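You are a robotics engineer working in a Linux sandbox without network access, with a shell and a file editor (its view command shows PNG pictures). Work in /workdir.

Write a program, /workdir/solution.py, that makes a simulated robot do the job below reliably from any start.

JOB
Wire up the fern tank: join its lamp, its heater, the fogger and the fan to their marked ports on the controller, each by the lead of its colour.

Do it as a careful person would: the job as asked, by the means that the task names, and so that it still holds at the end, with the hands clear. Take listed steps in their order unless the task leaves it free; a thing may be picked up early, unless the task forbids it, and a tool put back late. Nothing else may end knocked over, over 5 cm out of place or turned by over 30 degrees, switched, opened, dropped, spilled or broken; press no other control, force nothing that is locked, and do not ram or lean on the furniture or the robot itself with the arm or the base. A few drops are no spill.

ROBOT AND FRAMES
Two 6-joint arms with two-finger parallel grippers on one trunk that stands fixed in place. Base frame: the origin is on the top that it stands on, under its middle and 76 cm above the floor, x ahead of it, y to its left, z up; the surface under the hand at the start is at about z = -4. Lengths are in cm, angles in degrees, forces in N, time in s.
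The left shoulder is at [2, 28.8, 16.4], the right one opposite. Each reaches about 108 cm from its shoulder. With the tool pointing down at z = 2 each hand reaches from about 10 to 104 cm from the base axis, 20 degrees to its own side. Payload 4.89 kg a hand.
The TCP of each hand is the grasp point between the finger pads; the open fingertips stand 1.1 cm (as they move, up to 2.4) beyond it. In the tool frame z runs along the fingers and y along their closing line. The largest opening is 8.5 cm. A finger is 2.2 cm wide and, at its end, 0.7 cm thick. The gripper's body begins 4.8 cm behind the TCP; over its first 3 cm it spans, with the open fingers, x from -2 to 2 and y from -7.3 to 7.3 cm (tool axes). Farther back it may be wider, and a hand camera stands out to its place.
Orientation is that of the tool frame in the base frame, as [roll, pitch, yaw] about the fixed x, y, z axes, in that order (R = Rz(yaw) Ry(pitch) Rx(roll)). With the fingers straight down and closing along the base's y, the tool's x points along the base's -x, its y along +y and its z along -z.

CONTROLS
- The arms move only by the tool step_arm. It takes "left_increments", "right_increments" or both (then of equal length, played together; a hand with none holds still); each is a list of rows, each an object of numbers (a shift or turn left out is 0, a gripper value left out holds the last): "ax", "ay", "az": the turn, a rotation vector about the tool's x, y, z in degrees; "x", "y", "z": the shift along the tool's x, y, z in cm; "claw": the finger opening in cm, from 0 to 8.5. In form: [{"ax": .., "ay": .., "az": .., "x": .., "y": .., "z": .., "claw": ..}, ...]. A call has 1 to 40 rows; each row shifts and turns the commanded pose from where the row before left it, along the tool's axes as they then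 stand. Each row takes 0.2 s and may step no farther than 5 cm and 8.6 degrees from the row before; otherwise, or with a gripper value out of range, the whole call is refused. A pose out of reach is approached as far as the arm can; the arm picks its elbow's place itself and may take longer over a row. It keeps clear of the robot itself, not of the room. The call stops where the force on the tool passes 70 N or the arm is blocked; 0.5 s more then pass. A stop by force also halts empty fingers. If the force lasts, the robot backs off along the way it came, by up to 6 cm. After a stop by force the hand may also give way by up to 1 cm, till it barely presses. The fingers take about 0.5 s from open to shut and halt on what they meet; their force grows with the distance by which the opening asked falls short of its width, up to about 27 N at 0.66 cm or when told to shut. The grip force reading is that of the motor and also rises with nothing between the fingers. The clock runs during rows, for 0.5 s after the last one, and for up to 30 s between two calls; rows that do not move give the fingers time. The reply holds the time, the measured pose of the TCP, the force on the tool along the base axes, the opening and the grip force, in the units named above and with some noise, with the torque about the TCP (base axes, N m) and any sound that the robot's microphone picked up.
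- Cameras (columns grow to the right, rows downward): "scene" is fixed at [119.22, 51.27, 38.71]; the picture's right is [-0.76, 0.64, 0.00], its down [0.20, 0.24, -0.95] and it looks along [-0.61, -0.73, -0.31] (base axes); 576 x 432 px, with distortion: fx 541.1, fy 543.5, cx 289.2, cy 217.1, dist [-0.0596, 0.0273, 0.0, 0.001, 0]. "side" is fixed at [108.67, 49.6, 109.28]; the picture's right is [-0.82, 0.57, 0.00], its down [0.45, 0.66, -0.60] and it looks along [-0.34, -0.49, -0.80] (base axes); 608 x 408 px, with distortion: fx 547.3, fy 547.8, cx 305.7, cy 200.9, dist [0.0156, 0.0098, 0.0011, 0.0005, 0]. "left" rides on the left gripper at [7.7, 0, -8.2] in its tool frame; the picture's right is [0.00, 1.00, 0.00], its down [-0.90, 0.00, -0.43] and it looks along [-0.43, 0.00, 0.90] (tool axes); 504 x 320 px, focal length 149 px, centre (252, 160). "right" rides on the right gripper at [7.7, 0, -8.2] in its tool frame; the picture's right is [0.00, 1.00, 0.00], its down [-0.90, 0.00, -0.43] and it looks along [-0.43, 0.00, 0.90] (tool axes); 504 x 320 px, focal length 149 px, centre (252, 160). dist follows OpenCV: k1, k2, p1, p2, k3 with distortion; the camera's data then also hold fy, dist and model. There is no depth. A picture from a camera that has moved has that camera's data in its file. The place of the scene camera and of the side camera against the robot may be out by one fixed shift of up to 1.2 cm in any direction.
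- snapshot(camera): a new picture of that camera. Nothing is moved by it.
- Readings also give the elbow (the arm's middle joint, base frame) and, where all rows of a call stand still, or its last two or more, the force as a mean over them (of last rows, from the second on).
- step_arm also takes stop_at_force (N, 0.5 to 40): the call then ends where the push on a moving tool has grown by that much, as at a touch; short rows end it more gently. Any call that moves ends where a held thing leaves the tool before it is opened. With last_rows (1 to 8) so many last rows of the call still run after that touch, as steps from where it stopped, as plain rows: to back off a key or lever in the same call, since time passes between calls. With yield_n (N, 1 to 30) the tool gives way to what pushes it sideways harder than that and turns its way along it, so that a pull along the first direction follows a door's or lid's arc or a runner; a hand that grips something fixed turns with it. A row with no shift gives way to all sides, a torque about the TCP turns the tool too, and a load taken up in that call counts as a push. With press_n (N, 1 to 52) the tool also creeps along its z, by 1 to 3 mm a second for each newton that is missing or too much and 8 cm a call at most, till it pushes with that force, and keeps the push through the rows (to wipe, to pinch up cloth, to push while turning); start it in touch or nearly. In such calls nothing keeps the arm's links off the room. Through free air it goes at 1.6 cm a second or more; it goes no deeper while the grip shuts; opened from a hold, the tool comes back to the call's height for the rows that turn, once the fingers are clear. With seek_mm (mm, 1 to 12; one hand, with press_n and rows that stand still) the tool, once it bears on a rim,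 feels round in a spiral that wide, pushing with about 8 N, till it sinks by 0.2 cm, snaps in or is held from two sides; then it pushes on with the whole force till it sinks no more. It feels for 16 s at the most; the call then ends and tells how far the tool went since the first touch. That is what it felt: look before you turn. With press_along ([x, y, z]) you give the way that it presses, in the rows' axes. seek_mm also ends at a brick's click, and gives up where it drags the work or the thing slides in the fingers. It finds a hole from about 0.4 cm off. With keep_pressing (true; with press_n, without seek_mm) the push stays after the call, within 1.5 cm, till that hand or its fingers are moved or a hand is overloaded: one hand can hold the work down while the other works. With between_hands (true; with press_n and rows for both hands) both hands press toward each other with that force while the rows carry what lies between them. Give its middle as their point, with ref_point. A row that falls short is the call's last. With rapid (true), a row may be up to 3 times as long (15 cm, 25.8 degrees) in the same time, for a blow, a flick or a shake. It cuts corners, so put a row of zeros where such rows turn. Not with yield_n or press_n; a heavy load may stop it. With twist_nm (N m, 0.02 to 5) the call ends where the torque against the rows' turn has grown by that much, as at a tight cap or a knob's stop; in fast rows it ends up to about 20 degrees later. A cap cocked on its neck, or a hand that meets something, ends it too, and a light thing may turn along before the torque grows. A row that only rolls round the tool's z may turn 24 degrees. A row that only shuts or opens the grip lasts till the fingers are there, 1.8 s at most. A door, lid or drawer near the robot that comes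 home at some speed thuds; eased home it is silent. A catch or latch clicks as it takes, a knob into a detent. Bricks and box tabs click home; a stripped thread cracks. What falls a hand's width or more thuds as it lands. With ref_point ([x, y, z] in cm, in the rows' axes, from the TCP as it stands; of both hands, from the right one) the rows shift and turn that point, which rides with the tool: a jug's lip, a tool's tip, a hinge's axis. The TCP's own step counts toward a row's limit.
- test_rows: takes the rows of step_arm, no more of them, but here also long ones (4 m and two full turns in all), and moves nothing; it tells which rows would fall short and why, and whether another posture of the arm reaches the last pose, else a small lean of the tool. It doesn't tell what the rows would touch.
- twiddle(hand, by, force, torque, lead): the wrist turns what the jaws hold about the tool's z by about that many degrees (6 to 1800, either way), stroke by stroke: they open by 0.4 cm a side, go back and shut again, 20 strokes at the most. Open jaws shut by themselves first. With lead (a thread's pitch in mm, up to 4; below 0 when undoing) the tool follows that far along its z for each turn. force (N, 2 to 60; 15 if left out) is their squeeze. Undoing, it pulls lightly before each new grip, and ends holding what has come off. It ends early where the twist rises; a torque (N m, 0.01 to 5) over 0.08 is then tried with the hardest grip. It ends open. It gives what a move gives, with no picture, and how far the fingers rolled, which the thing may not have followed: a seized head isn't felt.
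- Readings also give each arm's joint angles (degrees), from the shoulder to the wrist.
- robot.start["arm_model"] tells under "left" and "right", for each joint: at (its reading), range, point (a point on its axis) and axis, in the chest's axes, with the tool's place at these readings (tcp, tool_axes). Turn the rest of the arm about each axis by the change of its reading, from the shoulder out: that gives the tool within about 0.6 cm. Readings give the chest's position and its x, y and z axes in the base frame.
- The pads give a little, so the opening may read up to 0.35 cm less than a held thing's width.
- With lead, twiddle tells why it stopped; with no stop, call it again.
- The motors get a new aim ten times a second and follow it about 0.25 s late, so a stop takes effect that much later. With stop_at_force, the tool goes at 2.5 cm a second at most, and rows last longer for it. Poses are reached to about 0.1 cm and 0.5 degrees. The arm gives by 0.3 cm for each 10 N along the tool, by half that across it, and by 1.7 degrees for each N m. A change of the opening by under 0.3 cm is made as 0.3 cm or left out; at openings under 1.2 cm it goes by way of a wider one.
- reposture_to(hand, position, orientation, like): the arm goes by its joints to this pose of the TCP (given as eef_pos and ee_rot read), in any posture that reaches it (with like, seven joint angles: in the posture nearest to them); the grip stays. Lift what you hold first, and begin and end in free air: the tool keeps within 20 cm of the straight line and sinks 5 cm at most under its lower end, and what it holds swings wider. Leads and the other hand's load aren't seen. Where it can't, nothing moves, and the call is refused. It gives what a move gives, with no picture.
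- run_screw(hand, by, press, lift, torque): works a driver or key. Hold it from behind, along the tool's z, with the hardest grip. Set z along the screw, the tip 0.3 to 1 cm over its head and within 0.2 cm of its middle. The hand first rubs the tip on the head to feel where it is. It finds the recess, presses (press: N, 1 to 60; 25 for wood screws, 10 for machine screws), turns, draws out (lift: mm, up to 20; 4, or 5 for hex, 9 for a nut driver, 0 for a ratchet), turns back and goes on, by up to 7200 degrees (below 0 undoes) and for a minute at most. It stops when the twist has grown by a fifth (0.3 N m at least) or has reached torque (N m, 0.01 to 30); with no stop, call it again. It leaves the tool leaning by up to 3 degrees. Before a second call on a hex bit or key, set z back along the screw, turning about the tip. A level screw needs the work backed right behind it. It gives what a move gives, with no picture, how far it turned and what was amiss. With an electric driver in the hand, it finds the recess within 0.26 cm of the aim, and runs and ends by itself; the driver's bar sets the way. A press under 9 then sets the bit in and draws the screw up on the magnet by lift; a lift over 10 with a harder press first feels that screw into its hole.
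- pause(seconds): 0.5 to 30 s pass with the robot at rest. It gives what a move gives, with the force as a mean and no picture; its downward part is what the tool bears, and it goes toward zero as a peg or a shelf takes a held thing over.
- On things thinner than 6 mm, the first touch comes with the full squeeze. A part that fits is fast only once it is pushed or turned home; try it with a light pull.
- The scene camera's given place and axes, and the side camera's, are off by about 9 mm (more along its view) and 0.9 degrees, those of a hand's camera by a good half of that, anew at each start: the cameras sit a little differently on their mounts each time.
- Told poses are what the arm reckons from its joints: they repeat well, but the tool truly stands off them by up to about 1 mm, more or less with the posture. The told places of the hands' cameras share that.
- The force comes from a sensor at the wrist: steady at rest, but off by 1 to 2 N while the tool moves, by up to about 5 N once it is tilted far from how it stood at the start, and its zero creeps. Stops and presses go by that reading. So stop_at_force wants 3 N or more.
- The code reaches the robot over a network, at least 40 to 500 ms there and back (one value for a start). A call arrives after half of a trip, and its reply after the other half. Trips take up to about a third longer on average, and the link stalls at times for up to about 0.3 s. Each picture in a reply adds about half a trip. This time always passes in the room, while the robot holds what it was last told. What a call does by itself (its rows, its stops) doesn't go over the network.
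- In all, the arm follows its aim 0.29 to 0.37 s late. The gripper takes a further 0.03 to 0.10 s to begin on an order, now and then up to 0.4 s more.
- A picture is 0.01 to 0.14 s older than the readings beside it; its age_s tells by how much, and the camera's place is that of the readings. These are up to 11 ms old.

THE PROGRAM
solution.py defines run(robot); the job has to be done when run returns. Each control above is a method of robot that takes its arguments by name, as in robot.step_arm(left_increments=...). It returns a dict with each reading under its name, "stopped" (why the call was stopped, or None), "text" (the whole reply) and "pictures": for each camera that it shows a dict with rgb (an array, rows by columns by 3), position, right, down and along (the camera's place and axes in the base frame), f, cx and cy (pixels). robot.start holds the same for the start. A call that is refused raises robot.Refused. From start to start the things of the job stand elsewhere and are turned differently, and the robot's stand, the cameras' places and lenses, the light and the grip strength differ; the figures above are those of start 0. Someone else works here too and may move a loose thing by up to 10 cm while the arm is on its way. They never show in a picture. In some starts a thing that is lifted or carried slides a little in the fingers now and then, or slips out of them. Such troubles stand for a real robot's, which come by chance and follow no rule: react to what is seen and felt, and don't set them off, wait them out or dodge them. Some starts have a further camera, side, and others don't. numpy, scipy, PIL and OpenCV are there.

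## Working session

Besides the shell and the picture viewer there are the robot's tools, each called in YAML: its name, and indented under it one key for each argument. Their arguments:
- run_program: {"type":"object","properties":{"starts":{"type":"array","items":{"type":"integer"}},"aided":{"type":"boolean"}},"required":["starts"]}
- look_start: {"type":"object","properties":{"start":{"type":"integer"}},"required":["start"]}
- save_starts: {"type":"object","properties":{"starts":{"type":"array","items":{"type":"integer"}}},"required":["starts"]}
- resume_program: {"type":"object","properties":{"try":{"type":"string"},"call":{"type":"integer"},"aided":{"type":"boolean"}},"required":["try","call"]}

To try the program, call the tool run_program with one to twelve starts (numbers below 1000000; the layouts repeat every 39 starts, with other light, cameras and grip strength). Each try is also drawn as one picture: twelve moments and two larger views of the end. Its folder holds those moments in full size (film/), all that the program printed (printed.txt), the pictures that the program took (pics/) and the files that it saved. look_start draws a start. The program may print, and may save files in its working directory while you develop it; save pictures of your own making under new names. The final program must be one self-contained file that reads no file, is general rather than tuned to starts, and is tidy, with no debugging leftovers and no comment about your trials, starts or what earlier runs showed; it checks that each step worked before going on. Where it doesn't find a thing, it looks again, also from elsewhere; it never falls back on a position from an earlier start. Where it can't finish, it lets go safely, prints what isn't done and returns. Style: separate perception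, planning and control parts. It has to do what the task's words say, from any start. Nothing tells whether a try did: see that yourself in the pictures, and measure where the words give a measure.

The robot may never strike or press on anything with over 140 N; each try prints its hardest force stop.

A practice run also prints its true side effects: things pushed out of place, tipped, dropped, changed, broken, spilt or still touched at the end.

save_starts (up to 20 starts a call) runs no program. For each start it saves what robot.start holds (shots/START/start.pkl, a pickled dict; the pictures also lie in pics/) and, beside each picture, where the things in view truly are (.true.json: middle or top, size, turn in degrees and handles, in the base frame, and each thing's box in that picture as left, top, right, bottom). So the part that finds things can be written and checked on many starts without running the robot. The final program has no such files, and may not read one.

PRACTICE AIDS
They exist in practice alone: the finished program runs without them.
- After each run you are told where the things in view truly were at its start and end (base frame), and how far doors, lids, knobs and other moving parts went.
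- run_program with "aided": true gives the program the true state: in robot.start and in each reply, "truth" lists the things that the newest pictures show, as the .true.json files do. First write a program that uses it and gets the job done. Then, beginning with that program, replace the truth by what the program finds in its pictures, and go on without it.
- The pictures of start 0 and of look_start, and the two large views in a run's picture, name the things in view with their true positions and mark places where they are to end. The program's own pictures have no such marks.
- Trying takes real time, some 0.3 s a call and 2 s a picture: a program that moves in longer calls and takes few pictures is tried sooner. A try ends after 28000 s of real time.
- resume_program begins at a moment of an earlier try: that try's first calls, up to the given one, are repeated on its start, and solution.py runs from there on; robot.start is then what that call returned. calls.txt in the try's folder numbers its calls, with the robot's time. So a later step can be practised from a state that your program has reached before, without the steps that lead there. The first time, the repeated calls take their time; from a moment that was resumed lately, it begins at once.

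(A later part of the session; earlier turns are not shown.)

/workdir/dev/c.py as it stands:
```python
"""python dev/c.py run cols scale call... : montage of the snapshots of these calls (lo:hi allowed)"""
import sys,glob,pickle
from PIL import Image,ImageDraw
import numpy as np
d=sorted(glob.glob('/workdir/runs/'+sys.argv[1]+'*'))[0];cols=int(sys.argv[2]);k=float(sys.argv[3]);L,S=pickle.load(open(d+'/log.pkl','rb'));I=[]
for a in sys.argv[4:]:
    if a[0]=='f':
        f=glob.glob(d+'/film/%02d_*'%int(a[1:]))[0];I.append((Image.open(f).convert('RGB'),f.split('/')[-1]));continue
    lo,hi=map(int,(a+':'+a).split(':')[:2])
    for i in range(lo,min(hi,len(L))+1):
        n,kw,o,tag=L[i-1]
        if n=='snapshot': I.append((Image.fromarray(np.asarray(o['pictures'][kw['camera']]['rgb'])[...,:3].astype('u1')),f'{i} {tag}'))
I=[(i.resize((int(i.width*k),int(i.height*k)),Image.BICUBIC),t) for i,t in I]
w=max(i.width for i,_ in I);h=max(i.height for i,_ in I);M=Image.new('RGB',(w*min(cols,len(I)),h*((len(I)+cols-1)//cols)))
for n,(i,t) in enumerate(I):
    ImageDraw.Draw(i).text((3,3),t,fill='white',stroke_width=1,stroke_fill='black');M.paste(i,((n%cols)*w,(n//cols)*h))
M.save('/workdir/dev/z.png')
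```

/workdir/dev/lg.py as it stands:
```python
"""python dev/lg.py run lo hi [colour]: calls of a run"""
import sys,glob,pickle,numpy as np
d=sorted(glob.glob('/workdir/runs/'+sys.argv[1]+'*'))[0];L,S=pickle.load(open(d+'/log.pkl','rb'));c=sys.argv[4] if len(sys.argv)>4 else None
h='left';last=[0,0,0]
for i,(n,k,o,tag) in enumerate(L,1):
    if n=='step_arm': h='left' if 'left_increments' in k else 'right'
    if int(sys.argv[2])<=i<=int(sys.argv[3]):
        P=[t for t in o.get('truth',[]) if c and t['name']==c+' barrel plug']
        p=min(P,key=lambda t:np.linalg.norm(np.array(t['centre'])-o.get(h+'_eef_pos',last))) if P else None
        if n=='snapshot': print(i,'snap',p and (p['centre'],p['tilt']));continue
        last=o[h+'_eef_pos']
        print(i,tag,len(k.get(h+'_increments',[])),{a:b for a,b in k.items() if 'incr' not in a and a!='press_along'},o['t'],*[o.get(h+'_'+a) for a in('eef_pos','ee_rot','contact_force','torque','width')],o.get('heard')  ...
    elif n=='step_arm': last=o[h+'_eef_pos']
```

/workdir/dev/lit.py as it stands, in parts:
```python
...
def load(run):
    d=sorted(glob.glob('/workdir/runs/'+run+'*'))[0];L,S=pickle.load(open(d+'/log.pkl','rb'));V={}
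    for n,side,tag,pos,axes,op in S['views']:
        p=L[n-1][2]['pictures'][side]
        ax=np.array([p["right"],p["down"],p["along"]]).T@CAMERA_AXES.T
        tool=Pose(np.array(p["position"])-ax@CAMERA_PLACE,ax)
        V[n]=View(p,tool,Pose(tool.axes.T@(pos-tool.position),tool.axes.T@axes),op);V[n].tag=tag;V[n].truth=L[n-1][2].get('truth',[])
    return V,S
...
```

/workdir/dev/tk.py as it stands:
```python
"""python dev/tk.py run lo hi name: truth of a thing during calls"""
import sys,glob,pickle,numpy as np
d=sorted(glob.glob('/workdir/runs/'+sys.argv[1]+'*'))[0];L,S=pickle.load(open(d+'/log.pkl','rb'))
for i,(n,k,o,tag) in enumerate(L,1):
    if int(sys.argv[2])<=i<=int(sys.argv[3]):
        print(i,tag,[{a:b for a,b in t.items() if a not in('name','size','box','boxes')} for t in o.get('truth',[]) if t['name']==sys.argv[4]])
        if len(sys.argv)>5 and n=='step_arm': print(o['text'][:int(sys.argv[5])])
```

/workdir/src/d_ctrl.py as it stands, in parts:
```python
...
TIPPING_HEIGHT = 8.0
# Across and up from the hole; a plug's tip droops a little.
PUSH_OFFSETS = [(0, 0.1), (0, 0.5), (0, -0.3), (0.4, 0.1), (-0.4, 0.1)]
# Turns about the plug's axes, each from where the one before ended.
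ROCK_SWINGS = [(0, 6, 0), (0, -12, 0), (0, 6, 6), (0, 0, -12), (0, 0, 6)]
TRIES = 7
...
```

run_program:
  starts: [168,455,147,26]
  aided: true

```text
start 168: the program ran to its end; ended at 466 s after 277 calls; force stops 0; side effects: none; picture: runs/053_start168/film.png
truly, at the start (base frame, cm): blue lead middle [61.2, -22.8, -2.7]; blue barrel plug middle [87.2, -22.2, -2.3], turned 82.0 degrees; blue barrel plug middle [35.1, -23.4, -2.3], turned -77.0 degrees; yellow lead middle [65.1, -19.2, -2.7]; yellow barrel plug middle [91.2, -18.7, -2.3], turned 85.0 degrees; yellow barrel plug middle [39.0, -19.9, -2.3], turned -77.0 degrees; green lead middle [61.0, -15.9, -2.7]; green barrel plug middle [87.1, -15.4, -2.3], turned 89.0 degrees; green barrel plug middle [34.9, -16.6, -2.3], turned -80.0 degrees; red lead middle [64.9, -12.5, -2.7]; red barrel plug middle [91.0, -11.9, -2.3], turned 87.0 degrees; red barrel plug middle [38.9, -13.1, -2.3], turned -74.0 degrees; airing fan middle [30.9, -32.7, 3.9], turned -179.0 degrees; fogger middle [43.4, -32.4, 6.0], turned -179.0 degrees
truly, at the end (base frame, cm): blue lead middle [58.0, -13.9, -1.5]; blue barrel plug middle [73.5, -25.3, 0.4], turned -179.0 degrees; blue barrel plug middle [43.3, -26.0, 0.0], turned -179.0 degrees; yellow lead middle [84.6, -12.3, 3.8]; yellow barrel plug middle [88.2, -24.9, 13.4], turned -1.0 degrees; yellow barrel plug middle [78.0, -25.2, 0.4], turned -179.0 degrees; green lead middle [47.8, -15.1, -1.7]; green barrel plug middle [64.5, -25.5, 0.4], turned -142.0 degrees; green barrel plug middle [30.8, -26.3, 0.0], turned 175.0 degrees; red lead middle [76.4, -12.4, -1.8]; red barrel plug middle [88.2, -24.9, -0.4], turned -45.0 degrees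; red barrel plug middle [69.0, -25.4, 0.3], turned 67.0 degrees; fern tank middle [93.9, -31.2, 6.5], turned -179.0 degrees; dial middle [120.0, -46.0, 16.8], turned to 0.0 degrees (shut 0.0, open 355.0); kitchen timer middle [120.0, -46.0, 13.7], turned -180.0 degrees; yellow t-shirt middle [88.0, -51.0, -0.8], its own corners (two of the hem, then the upper outer ends) [[87.5, -43.1, -3.9], [88.3, -50.3, -3.9], [78.1, -55.9, -3.9], [95.6, -45.5, -3.9]], the middle of its top edge [85.7, -59.3, -3.5], 20% lying open
truly, parts that move: dial turns from 0 (shut) to 355 (open) degrees: 0 at the start, 0 to 0 on the way, 0 at the end
Taking the yellow lead again: the plug needs a better grasp.
 ! #168 lay_down  row 7 ( 
All four leads are plugged in at both ends.
end 465.7 s 277 calls; filled 8

start 455: the program ran to its end; ended at 522 s after 286 calls; force stops 0; side effects: none; picture: runs/053_start455/film.png
truly, at the start (base frame, cm): blue lead middle [61.2, -22.4, -2.7]; blue barrel plug middle [87.2, -22.2, -2.3], turned 81.0 degrees; blue barrel plug middle [35.1, -22.7, -2.3], turned -78.0 degrees; yellow lead middle [65.2, -19.0, -2.7]; yellow barrel plug middle [91.2, -18.8, -2.3], turned 84.0 degrees; yellow barrel plug middle [39.1, -19.2, -2.3], turned -78.0 degrees; green lead middle [61.1, -15.6, -2.7]; green barrel plug middle [87.2, -15.4, -2.3], turned 88.0 degrees; green barrel plug middle [35.0, -15.9, -2.3], turned -80.0 degrees; red lead middle [65.1, -12.2, -2.7]; red barrel plug middle [91.2, -12.0, -2.3], turned 87.0 degrees; red barrel plug middle [39.0, -12.4, -2.3], turned -75.0 degrees; airing fan middle [30.7, -31.9, 3.9], turned -180.0 degrees; fogger middle [43.2, -31.8, 6.0], turned -180.0 degrees
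truly, at the end (base frame, cm): blue lead middle [57.9, -13.6, -1.6]; blue barrel plug middle [73.4, -25.2, 0.4], turned -179.0 degrees; blue barrel plug middle [43.2, -25.3, -0.1], turned -179.0 degrees; yellow lead middle [84.7, -12.3, 3.7]; yellow barrel plug middle [88.2, -24.7, 13.4], turned -13.0 degrees; yellow barrel plug middle [77.9, -25.2, 0.4], turned -180.0 degrees; green lead middle [47.7, -14.6, -1.7]; green barrel plug middle [64.4, -25.3, 0.4], turned -5.0 degrees; green barrel plug middle [30.7, -25.5, 0.0], turned -99.0 degrees; red lead middle [76.5, -12.2, -1.8]; red barrel plug middle [88.2, -24.8, -0.4], turned -67.0 degrees; red barrel plug middle [68.9, -25.2, 0.4], turned 72.0 degrees; fern tank middle [93.7, -31.2, 6.5], turned -180.0 degrees; dial middle [120.0, -46.0, 16.8], turned to 0.0 degrees (shut 0.0, open 355.0); kitchen timer middle [120.0, -46.0, 13.7], turned -180.0 degrees; yellow t-shirt middle [88.0, -51.0, -0.8], its own corners (two of the hem, then the upper outer ends) [[87.5, -43.1, -3.9], [88.3, -50.3, -3.9], [78.1, -55.9, -3.9], [95.6, -45.5, -3.9]], the middle of its top edge [85.7, -59.3, -3.5], 20% lying open
truly, parts that move: dial turns from 0 (shut) to 355 (open) degrees: 0 at the start, 0 to 0 on the way, 0 at the end
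 ! #83 insert  row 12  
 ! #85 insert  row 9 ( 
 ! #87 insert  row 9 ( 
 ! #89 insert  row 8 ( 
Taking the yellow lead again: the plug needs a better grasp.
 ! #180 lay_down  row 7 ( 
All four leads are plugged in at both ends.
end 521.4 s 286 calls; filled 8

start 147: the program ran to its end; ended at 475 s after 270 calls; force stops 0; side effects: none; picture: runs/053_start147/film.png
truly, at the start (base frame, cm): blue lead middle [65.5, -18.0, -2.7]; blue barrel plug middle [91.6, -18.0, -2.3], turned 77.0 degrees; blue barrel plug middle [39.4, -18.0, -2.3], turned -77.0 degrees; yellow lead middle [69.5, -14.5, -2.7]; yellow barrel plug middle [95.6, -14.6, -2.3], turned 79.0 degrees; yellow barrel plug middle [43.4, -14.6, -2.3], turned -77.0 degrees; green lead middle [65.5, -11.2, -2.7]; green barrel plug middle [91.6, -11.2, -2.3], turned 84.0 degrees; green barrel plug middle [39.4, -11.2, -2.3], turned -79.0 degrees; red lead middle [69.5, -7.8, -2.7]; red barrel plug middle [95.6, -7.8, -2.3], turned 84.0 degrees; red barrel plug middle [43.4, -7.8, -2.3], turned -72.0 degrees; airing fan middle [35.0, -27.2, 3.9], turned -180.0 degrees; fogger middle [47.5, -27.2, 6.0], turned -180.0 degrees; plant guide card middle [-12.1, -23.3, 6.8], turned 82.0 degrees
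truly, at the end (base frame, cm): blue lead middle [62.6, -9.1, -1.5]; blue barrel plug middle [77.7, -20.8, 0.4], turned 180.0 degrees; blue barrel plug middle [47.5, -20.8, 0.0], turned 179.0 degrees; yellow lead middle [88.9, -8.7, 2.8]; yellow barrel plug middle [92.6, -20.8, 13.3], turned -6.0 degrees; yellow barrel plug middle [82.2, -20.8, 0.4], turned 179.0 degrees; green lead middle [52.4, -10.0, -1.7]; green barrel plug middle [68.7, -20.8, 0.4], turned -77.0 degrees; green barrel plug middle [35.0, -20.8, 0.0], turned -98.0 degrees; red lead middle [81.5, -7.9, -1.9]; red barrel plug middle [92.5, -20.8, -0.4], turned -2.0 degrees; red barrel plug middle [73.2, -20.8, 0.4], turned 72.0 degrees; fern tank middle [98.0, -27.2, 6.5], turned 180.0 degrees; dial middle [125.0, -41.0, 16.8], turned to 0.0 degrees (shut 0.0, open 355.0); kitchen timer middle [125.0, -41.0, 13.7], turned -180.0 degrees; yellow t-shirt middle [92.9, -46.0, -0.8], its own corners (two of the hem, then the upper outer ends) [[92.5, -38.1, -3.9], [93.3, -45.3, -3.9], [83.1, -50.9, -3.9], [100.6, -40.5, -3.9]], the middle of its top edge [90.7, -54.4, -3.5], 20% lying open
truly, parts that move: dial turns from 0 (shut) to 355 (open) degrees: 0 at the start, 0 to 0 on the way, 0 at the end
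Taking the yellow lead again: the plug needs a better grasp.
All four leads are plugged in at both ends.
end 475.1 s 270 calls; filled 8

start 26: the program ran to its end; ended at 620 s after 272 calls; force stops 0; side effects: none; picture: runs/053_start26/film.png
truly, at the start (base frame, cm): blue lead middle [61.2, -22.5, -2.7]; blue barrel plug middle [87.2, -22.2, -2.3], turned 81.0 degrees; blue barrel plug middle [35.1, -22.7, -2.3], turned -78.0 degrees; yellow lead middle [65.2, -19.0, -2.7]; yellow barrel plug middle [91.2, -18.8, -2.3], turned 84.0 degrees; yellow barrel plug middle [39.1, -19.2, -2.3], turned -78.0 degrees; green lead middle [61.1, -15.6, -2.7]; green barrel plug middle [87.2, -15.4, -2.3], turned 88.0 degrees; green barrel plug middle [35.0, -15.9, -2.3], turned -80.0 degrees; red lead middle [65.1, -12.2, -2.7]; red barrel plug middle [91.1, -12.0, -2.3], turned 87.0 degrees; red barrel plug middle [39.0, -12.4, -2.3], turned -75.0 degrees; airing fan middle [30.7, -31.9, 3.9], turned -180.0 degrees; fogger middle [43.2, -31.8, 6.0], turned -180.0 degrees; climate set board middle [63.2, -23.6, -1.2], turned -180.0 degrees
truly, at the end (base frame, cm): blue lead middle [58.0, -13.6, -1.5]; blue barrel plug middle [73.5, -25.2, 0.4], turned -179.0 degrees; blue barrel plug middle [43.2, -25.4, 0.0], turned -180.0 degrees; yellow lead middle [84.8, -12.4, 3.7]; yellow barrel plug middle [88.2, -25.0, 13.4], turned -5.0 degrees; yellow barrel plug middle [78.0, -25.1, 0.4], turned -180.0 degrees; green lead middle [48.0, -14.6, -1.7]; green barrel plug middle [64.5, -25.3, 0.4], turned -69.0 degrees; green barrel plug middle [30.7, -25.5, 0.0], turned 152.0 degrees; red lead middle [77.5, -12.1, -1.6]; red barrel plug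 middle [88.2, -25.0, -0.4], turned -87.0 degrees; red barrel plug middle [69.0, -25.2, 0.4], turned 40.0 degrees; fern tank middle [93.7, -31.4, 6.5], turned -180.0 degrees; dial middle [120.0, -46.0, 16.8], turned to 0.0 degrees (shut 0.0, open 355.0); kitchen timer middle [120.0, -46.0, 13.7], turned -180.0 degrees; yellow t-shirt middle [87.9, -51.0, -0.8], its own corners (two of the hem, then the upper outer ends) [[87.5, -43.1, -3.9], [88.3, -50.3, -3.9], [78.1, -55.9, -3.9], [95.6, -45.5, -3.9]], the middle of its top edge [85.7, -59.4, -3.5], 20% lying open
truly, parts that move: dial turns from 0 (shut) to 355 (open) degrees: 0 at the start, 0 to 0 on the way, 0 at the end
Taking the yellow lead again: the plug needs a better grasp.
All four leads are plugged in at both ends.
end 619.8 s 272 calls; filled 8
```

```bash
cd /workdir && for s in 168 455 147 26; do grep -B1 -A2 "held False" runs/053_start$s/notes.txt; done; python dev/lg.py 053_start455 78 94 yellow | cut -c1-150,215-260; python dev/tk.py 053_start455 82 94 "fern tank" | cut -c1-100
```

```text
#93 169s found yellow -21.5,10.3 -169 sc 0.74 ('-0.0,0.2,0.1', 90)
#104 185s held False 0.1,0.0,2.9 1.32 0.3,0.1,0.0,-0.1
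#112 196s laid -15.4,7.0,-2.3
#116 201s found yellow -15.9,6.9 -154 sc 0.68 ('-0.1,0.1,0.1', 90)
--
#192 327s found blue -35.9,4.0 -179 sc 0.89 ('-0.0,0.1,0.1', 90)
#202 342s held False 0.2,-0.0,2.9 1.36 0.2,-0.1,-0.0,-1.3
#212 364s laid -32.0,9.0,-2.3
#216 368s found blue -13.6,10.4 -41 sc 0.87 ('0.0,-0.1,0.1', 90)
#103 200s found yellow -21.9,10.5 -172 sc 0.60 ('0.0,0.1,0.1', 90)
#112 215s held False 0.2,-0.0,2.8 1.31 0.1,-0.0,0.0,-0.4
#120 228s laid -21.9,22.0,-3.3
#124 234s found yellow -21.7,21.7 172 sc 0.58 ('0.1,-0.0,0.1', 90)
--
#204 375s found blue -36.2,4.5 180 sc 0.86 ('-0.0,-0.0,0.1', 90)
#211 388s held False 0.1,-0.0,2.9 1.37 0.0,-0.1,0.0,-1.0
#221 410s laid -32.0,9.0,-2.2
#225 415s found blue -13.3,9.9 -36 sc 0.86 ('0.0,-0.0,0.1', 90)
#91 172s found yellow -18.5,9.5 -156 sc 0.60 ('-0.0,-0.0,0.1', 90)
#98 184s held False 0.2,0.0,2.9 1.28 0.1,-0.0,-0.0,-0.3
#106 195s laid -16.4,7.0,-2.2
#110 201s found yellow -16.5,7.0 -155 sc 0.60 ('-0.1,-0.0,0.1', 88)
--
#186 332s found blue -35.9,3.8 -173 sc 0.83 ('-0.0,-0.0,0.1', 90)
#195 346s held False 0.1,-0.0,2.9 1.33 -0.0,-0.0,0.1,-0.4
#205 368s laid -32.0,9.0,-2.2
#209 372s found blue -13.9,11.0 -35 sc 0.84 ('0.1,0.1,0.1', 90)
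SLID #102 pick 0.4,0.1,0.4,9.0
#102 242s held False 0.1,0.0,2.9 1.35 0.4,0.1,0.4,9.0
SLID #103 lay_down 0.3,0.1,0.4,-8.8
SLID #107 lay_down 0.4,0.0,0.3,8.9
--
#190 434s found blue -36.0,4.1 -180 sc 0.88 ('0.1,0.1,0.1', 90)
#197 452s held False 0.2,-0.0,2.9 1.35 0.2,-0.1,0.1,-1.0
#207 479s laid -32.0,9.0,-2.2
#211 484s found blue -13.1,10.4 -44 sc 0.87 ('-0.0,-0.2,0.1', 90)
78 aim 16 {} 145.9 [90.26, -19.28, 19.52] [163.1, 28.7, 82.9] [-0.3, -1.0, -0.6] [0.14, -0.04, 0.05] 1.31    ([90.8, -20.5, 17.5], 90)
79 snap ([90.8, -20.5, 17.6], 90)
80 aim 6 {} 148.2 [83.44, -19.43, 18.69] [179.8, 29.6, 90.8] [-0.1, -0.8, -0.6] [0.13, -0.02, -0.01] 1.31    ([83.4, -20.6, 16.6], 90)
81 snap ([83.4, -20.6, 16.6], 90)
82 insert 9 {} 151.1 [87.92, -21.77, 15.77] [174.1, 30.0, 88.1] [-0.2, -0.8, -0.3] [0.15, -0.05, 0.03] 1.31    ([88.1, -23.0, 13.7], 90)
83 insert 17 {'stop_at_force': 18.0} 154.2 [87.94, -22.84, 15.82] [174.2, 29.2, 88.8] [0.5, 4.0, -1.9] [0.32, -0.06, 0.08] 1.28   stopped in row 12 (rd; the ([88.1, -24.0, 13.7], 89)
84 insert 8 {'ref_point': [-2.0694425817993145, 0.0, 3.5821420003849154]} 156.6 [87.94, -23.09, 16.11] [174.6, 23.6, 89.1] [-1.2, 3.3, -2.2] [0.21, -0
85 insert 12 {'stop_at_force': 18.0} 159.0 [87.94, -23.56, 15.94] [174.5, 23.1, 89.1] [0.2, 4.8, -2.7] [0.33, -0.03, 0.03] 1.28   stopped in row 9 (ri; the  ([88.1, -24.5, 13.8], 82)
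86 insert 8 {'ref_point': [-2.0694425817993145, 0.0, 3.5821420003849154]} 161.4 [87.98, -23.07, 15.15] [173.6, 35.3, 87.4] [0.4, 4.0, -3.6] [0.36, -0.
87 insert 10 {'stop_at_force': 18.0} 163.9 [87.96, -23.51, 15.43] [173.8, 34.8, 88.1] [0.4, 4.9, -2.1] [0.27, -0.13, 0.11] 1.28   stopped in row 9 (ri; the  ([88.1, -24.9, 13.5], 94)
88 insert 8 {'ref_point': [-2.0694425817993145, 0.0, 3.5821420003849154]} 166.4 [87.63, -23.73, 15.73] [174.2, 30.0, 94.1] [1.5, 4.7, -1.9] [0.29, -0.
89 insert 8 {'stop_at_force': 18.0} 168.8 [87.64, -24.06, 15.99] [174.3, 29.1, 94.5] [0.3, 4.0, -2.7] [0.3, -0.1, 0.07] 1.28   stopped in row 8 (righthe  ([87.9, -25.2, 13.9], 88)
90 insert 8 {'ref_point': [-2.0694425817993145, 0.0, 3.5821420003849154]} 171.2 [88.32, -23.97, 16.01] [174.6, 28.0, 83.0] [-0.7, 4.2, -2.4] [0.31, -0
91 insert 7 {'stop_at_force': 18.0} 173.4 [88.27, -24.8, 16.26] [174.3, 27.5, 83.1] [1.5, 15.6, 2.3] [0.38, -0.11, 0.18] 1.28 snap   ([88.3, -25.9, 14
92 insert 1 {} 174.4 [88.28, -24.84, 16.27] [174.5, 27.8, 83.0] [0.9, 8.1, 2.4] [0.25, -0.08, 0.18] 1.28    ([88.3, -26.0, 14.2], 87)
93 insert 1 {} 175.5 [88.3, -24.82, 16.26] [174.6, 27.9, 82.8] [-1.8, 6.9, 1.7] [0.21, -0.03, 0.09] 1.28    ([88.3, -26.0, 14.2], 87)
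94 insert 1 {} 177.7 [88.27, -24.49, 16.15] [175.0, 27.0, 83.4] [-1.6, 3.9, -2.4] [0.34, -0.02, 0.06] 2.39    ([88.3, -25.1, 13.7], 89)
82 insert [{'centre': [93.7, -31.4, 6.5], 'yaw': -179.0, 'tilt': 0, 'foot_top_z': [-3.0, 16.0]}]
83 insert [{'centre': [93.7, -31.4, 6.5], 'yaw': -180.0, 'tilt': 0, 'foot_top_z': [-3.0, 16.0]}]
84 insert [{'centre': [93.7, -31.4, 6.5], 'yaw': -179.0, 'tilt': 0, 'foot_top_z': [-3.0, 16.0]}]
85 insert [{'centre': [93.7, -31.4, 6.5], 'yaw': -180.0, 'tilt': 0, 'foot_top_z': [-3.0, 16.1]}]
86 insert [{'centre': [93.7, -31.4, 6.5], 'yaw': -179.0, 'tilt': 0, 'foot_top_z': [-3.0, 16.0]}]
87 insert [{'centre': [93.7, -31.5, 6.6], 'yaw': -180.0, 'tilt': 1, 'foot_top_z': [-3.0, 16.2]}]
88 insert [{'centre': [93.7, -31.5, 6.6], 'yaw': -179.0, 'tilt': 1, 'foot_top_z': [-3.0, 16.2]}]
89 insert [{'centre': [93.7, -31.7, 6.7], 'yaw': -180.0, 'tilt': 3, 'foot_top_z': [-3.0, 16.5]}]
90 insert [{'centre': [93.7, -31.6, 6.7], 'yaw': -180.0, 'tilt': 3, 'foot_top_z': [-3.0, 16.4]}]
91 insert [{'centre': [93.7, -31.8, 6.8], 'yaw': -180.0, 'tilt': 4, 'foot_top_z': [-3.0, 16.7]}]
92 insert [{'centre': [93.7, -31.9, 6.8], 'yaw': -180.0, 'tilt': 4, 'foot_top_z': [-3.0, 16.7]}]
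93 insert [{'centre': [93.7, -31.9, 6.8], 'yaw': -180.0, 'tilt': 4, 'foot_top_z': [-3.0, 16.7]}]
94 insert [{'centre': [93.7, -31.4, 6.6], 'yaw': -180.0, 'tilt': 1, 'foot_top_z': [-3.0, 16.2]}]
```

```bash
cd /workdir && cat > dev/t_aim.py <<'E'
import sys,glob,pickle,numpy as np
np.set_printoptions(precision=2,suppress=True,linewidth=170)
R={}
for pat in sys.argv[1:]:
  for d in sorted(glob.glob('/workdir/runs/'+pat+'*')):
    try: L,S=pickle.load(open(d+'/log.pkl','rb'))
    except Exception: continue
    for i in range(1,len(L)-6):
        n,k,o,tag=L[i]
        if tag=='insert' and k.get('stop_at_force')==18 and L[i-2][3]=='aim':
            h='left' if 'left_increments' in k else 'right';pre=L[i-1][2];P=np.array(pre[h+'_eef_pos'])
            near=lambda T,p:min([t for t in T if 'barrel' in t['name']],key=lambda t:np.linalg.norm(np.array(t['centre'])-p))
            a=near(pre['truth'],P+[0,-1,-2])
            j=i
            while L[j][3]=='insert': j+=1
            b=near(L[j-1][2]['truth'],np.array(a['centre'])+[0,-2,0])
            if a['name']!=b['name']: continue
            c=np.array(a['centre']);e=c-b['centre'];pit=a['tilt']-90
            key=('lamp' if c[2]>8 else 'heater' if h=='right' else 'left')+' '+a['name'][:3]
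            R.setdefault(key,[]).append((e[0],e[1],e[2],pit,e[2]+2.25*np.radians(pit),'snap' in str(o.get('heard')),d[-12:]))
for key,v in sorted(R.items()):
    A=np.array([x[:6] for x in v],float);print(key,len(A),'mean',A.mean(0),'sd',A.std(0)[:5],'tipz',np.percentile(A[:,4],[0,10,90,100]))
    for x in v:
        if not x[5]: print('    no snap',np.array(x[:5]),x[6])
E
python dev/t_aim.py 042 043 044 045 053; grep "in lamp" runs/053_start455/notes.txt; python dev/c.py 053_start168 2 1.6 91:97
```

```text
heater red 45 mean [0.11 1.96 0.11 0.33 0.12 1.  ] sd [0.1  0.12 0.07 0.67 0.08] tipz [-0.1   0.    0.24  0.28]
lamp yel 45 mean [0.07 1.89 0.13 0.62 0.15 0.96] sd [0.11 0.15 0.08 1.25 0.09] tipz [-0.06  0.05  0.3   0.36]
    no snap [0.2 1.3 0.1 5.  0.3] 045_start147
    no snap [-0.1  1.7  0.3  0.   0.3] 053_start455
left blu 90 mean [0.01 1.93 0.06 0.27 0.07 1.  ] sd [0.1  0.22 0.08 1.19 0.09] tipz [-0.2  -0.04  0.2   0.3 ]
left gre 90 mean [0.   1.88 0.07 0.44 0.09 1.  ] sd [0.09 0.12 0.07 1.01 0.08] tipz [-0.1  0.   0.2  0.4]
left red 45 mean [0.01 1.86 0.07 0.78 0.1  0.96] sd [0.09 0.12 0.08 1.6  0.1 ] tipz [-0.2   0.    0.2   0.47]
    no snap [0.2 1.9 0.  5.  0.2] 042_start106
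    no snap [0.1  1.9  0.2  7.   0.47] 044_start139
left yel 45 mean [-0.01  1.9   0.06 -0.09  0.06  1.  ] sd [0.09 0.13 0.1  1.13 0.11] tipz [-0.2  -0.06  0.19  0.26]
#95 180s in lamp ('-1.6,0.0,-0.2', 90)
```

View /workdir/dev/z.png

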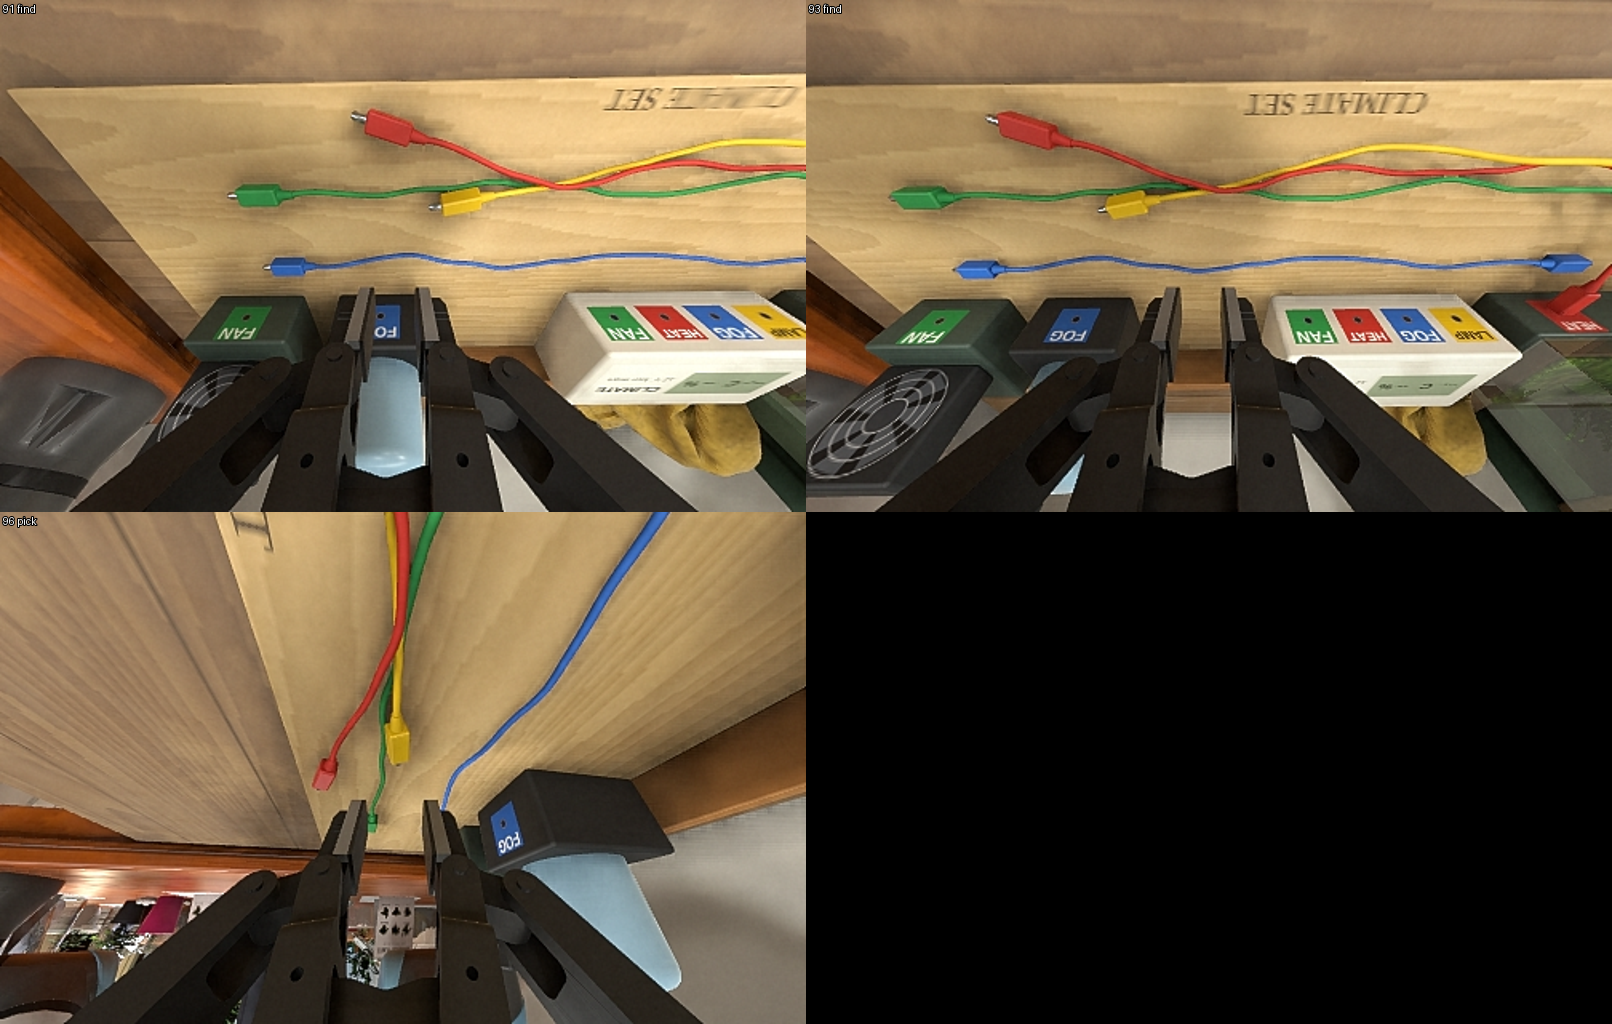

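```bash
cd /workdir && python - <<'E'
p='src/d_ctrl.py';s=open(p).read()
s=s.replace('''# Across and up from the hole; a plug's tip droops a little.
PUSH_OFFSETS = [(0, 0.1), (0, 0.5), (0, -0.3), (0.4, 0.1), (-0.4, 0.1)]
# Turns about the plug's axes, each from where the one before ended.
''','''# Across and up from the hole.
PUSH_OFFSETS = [(0, 0), (0, -0.4), (0, 0.4), (0.4, 0), (-0.4, 0)]
# Turns about the plug's axes, each from where the one before ended; tip down first, as the cable's weight lifts it.
''')
open(p,'w').write(s)
E
cp -r src old/src_054; dev/mkf "SEED=5;P_DROP=0.025;P_MOVE=0.05;P_SLIDE=0.08;P_LEAD=0.0;DEV={}"; python -c "import solution"
```

```text
(no output)
```

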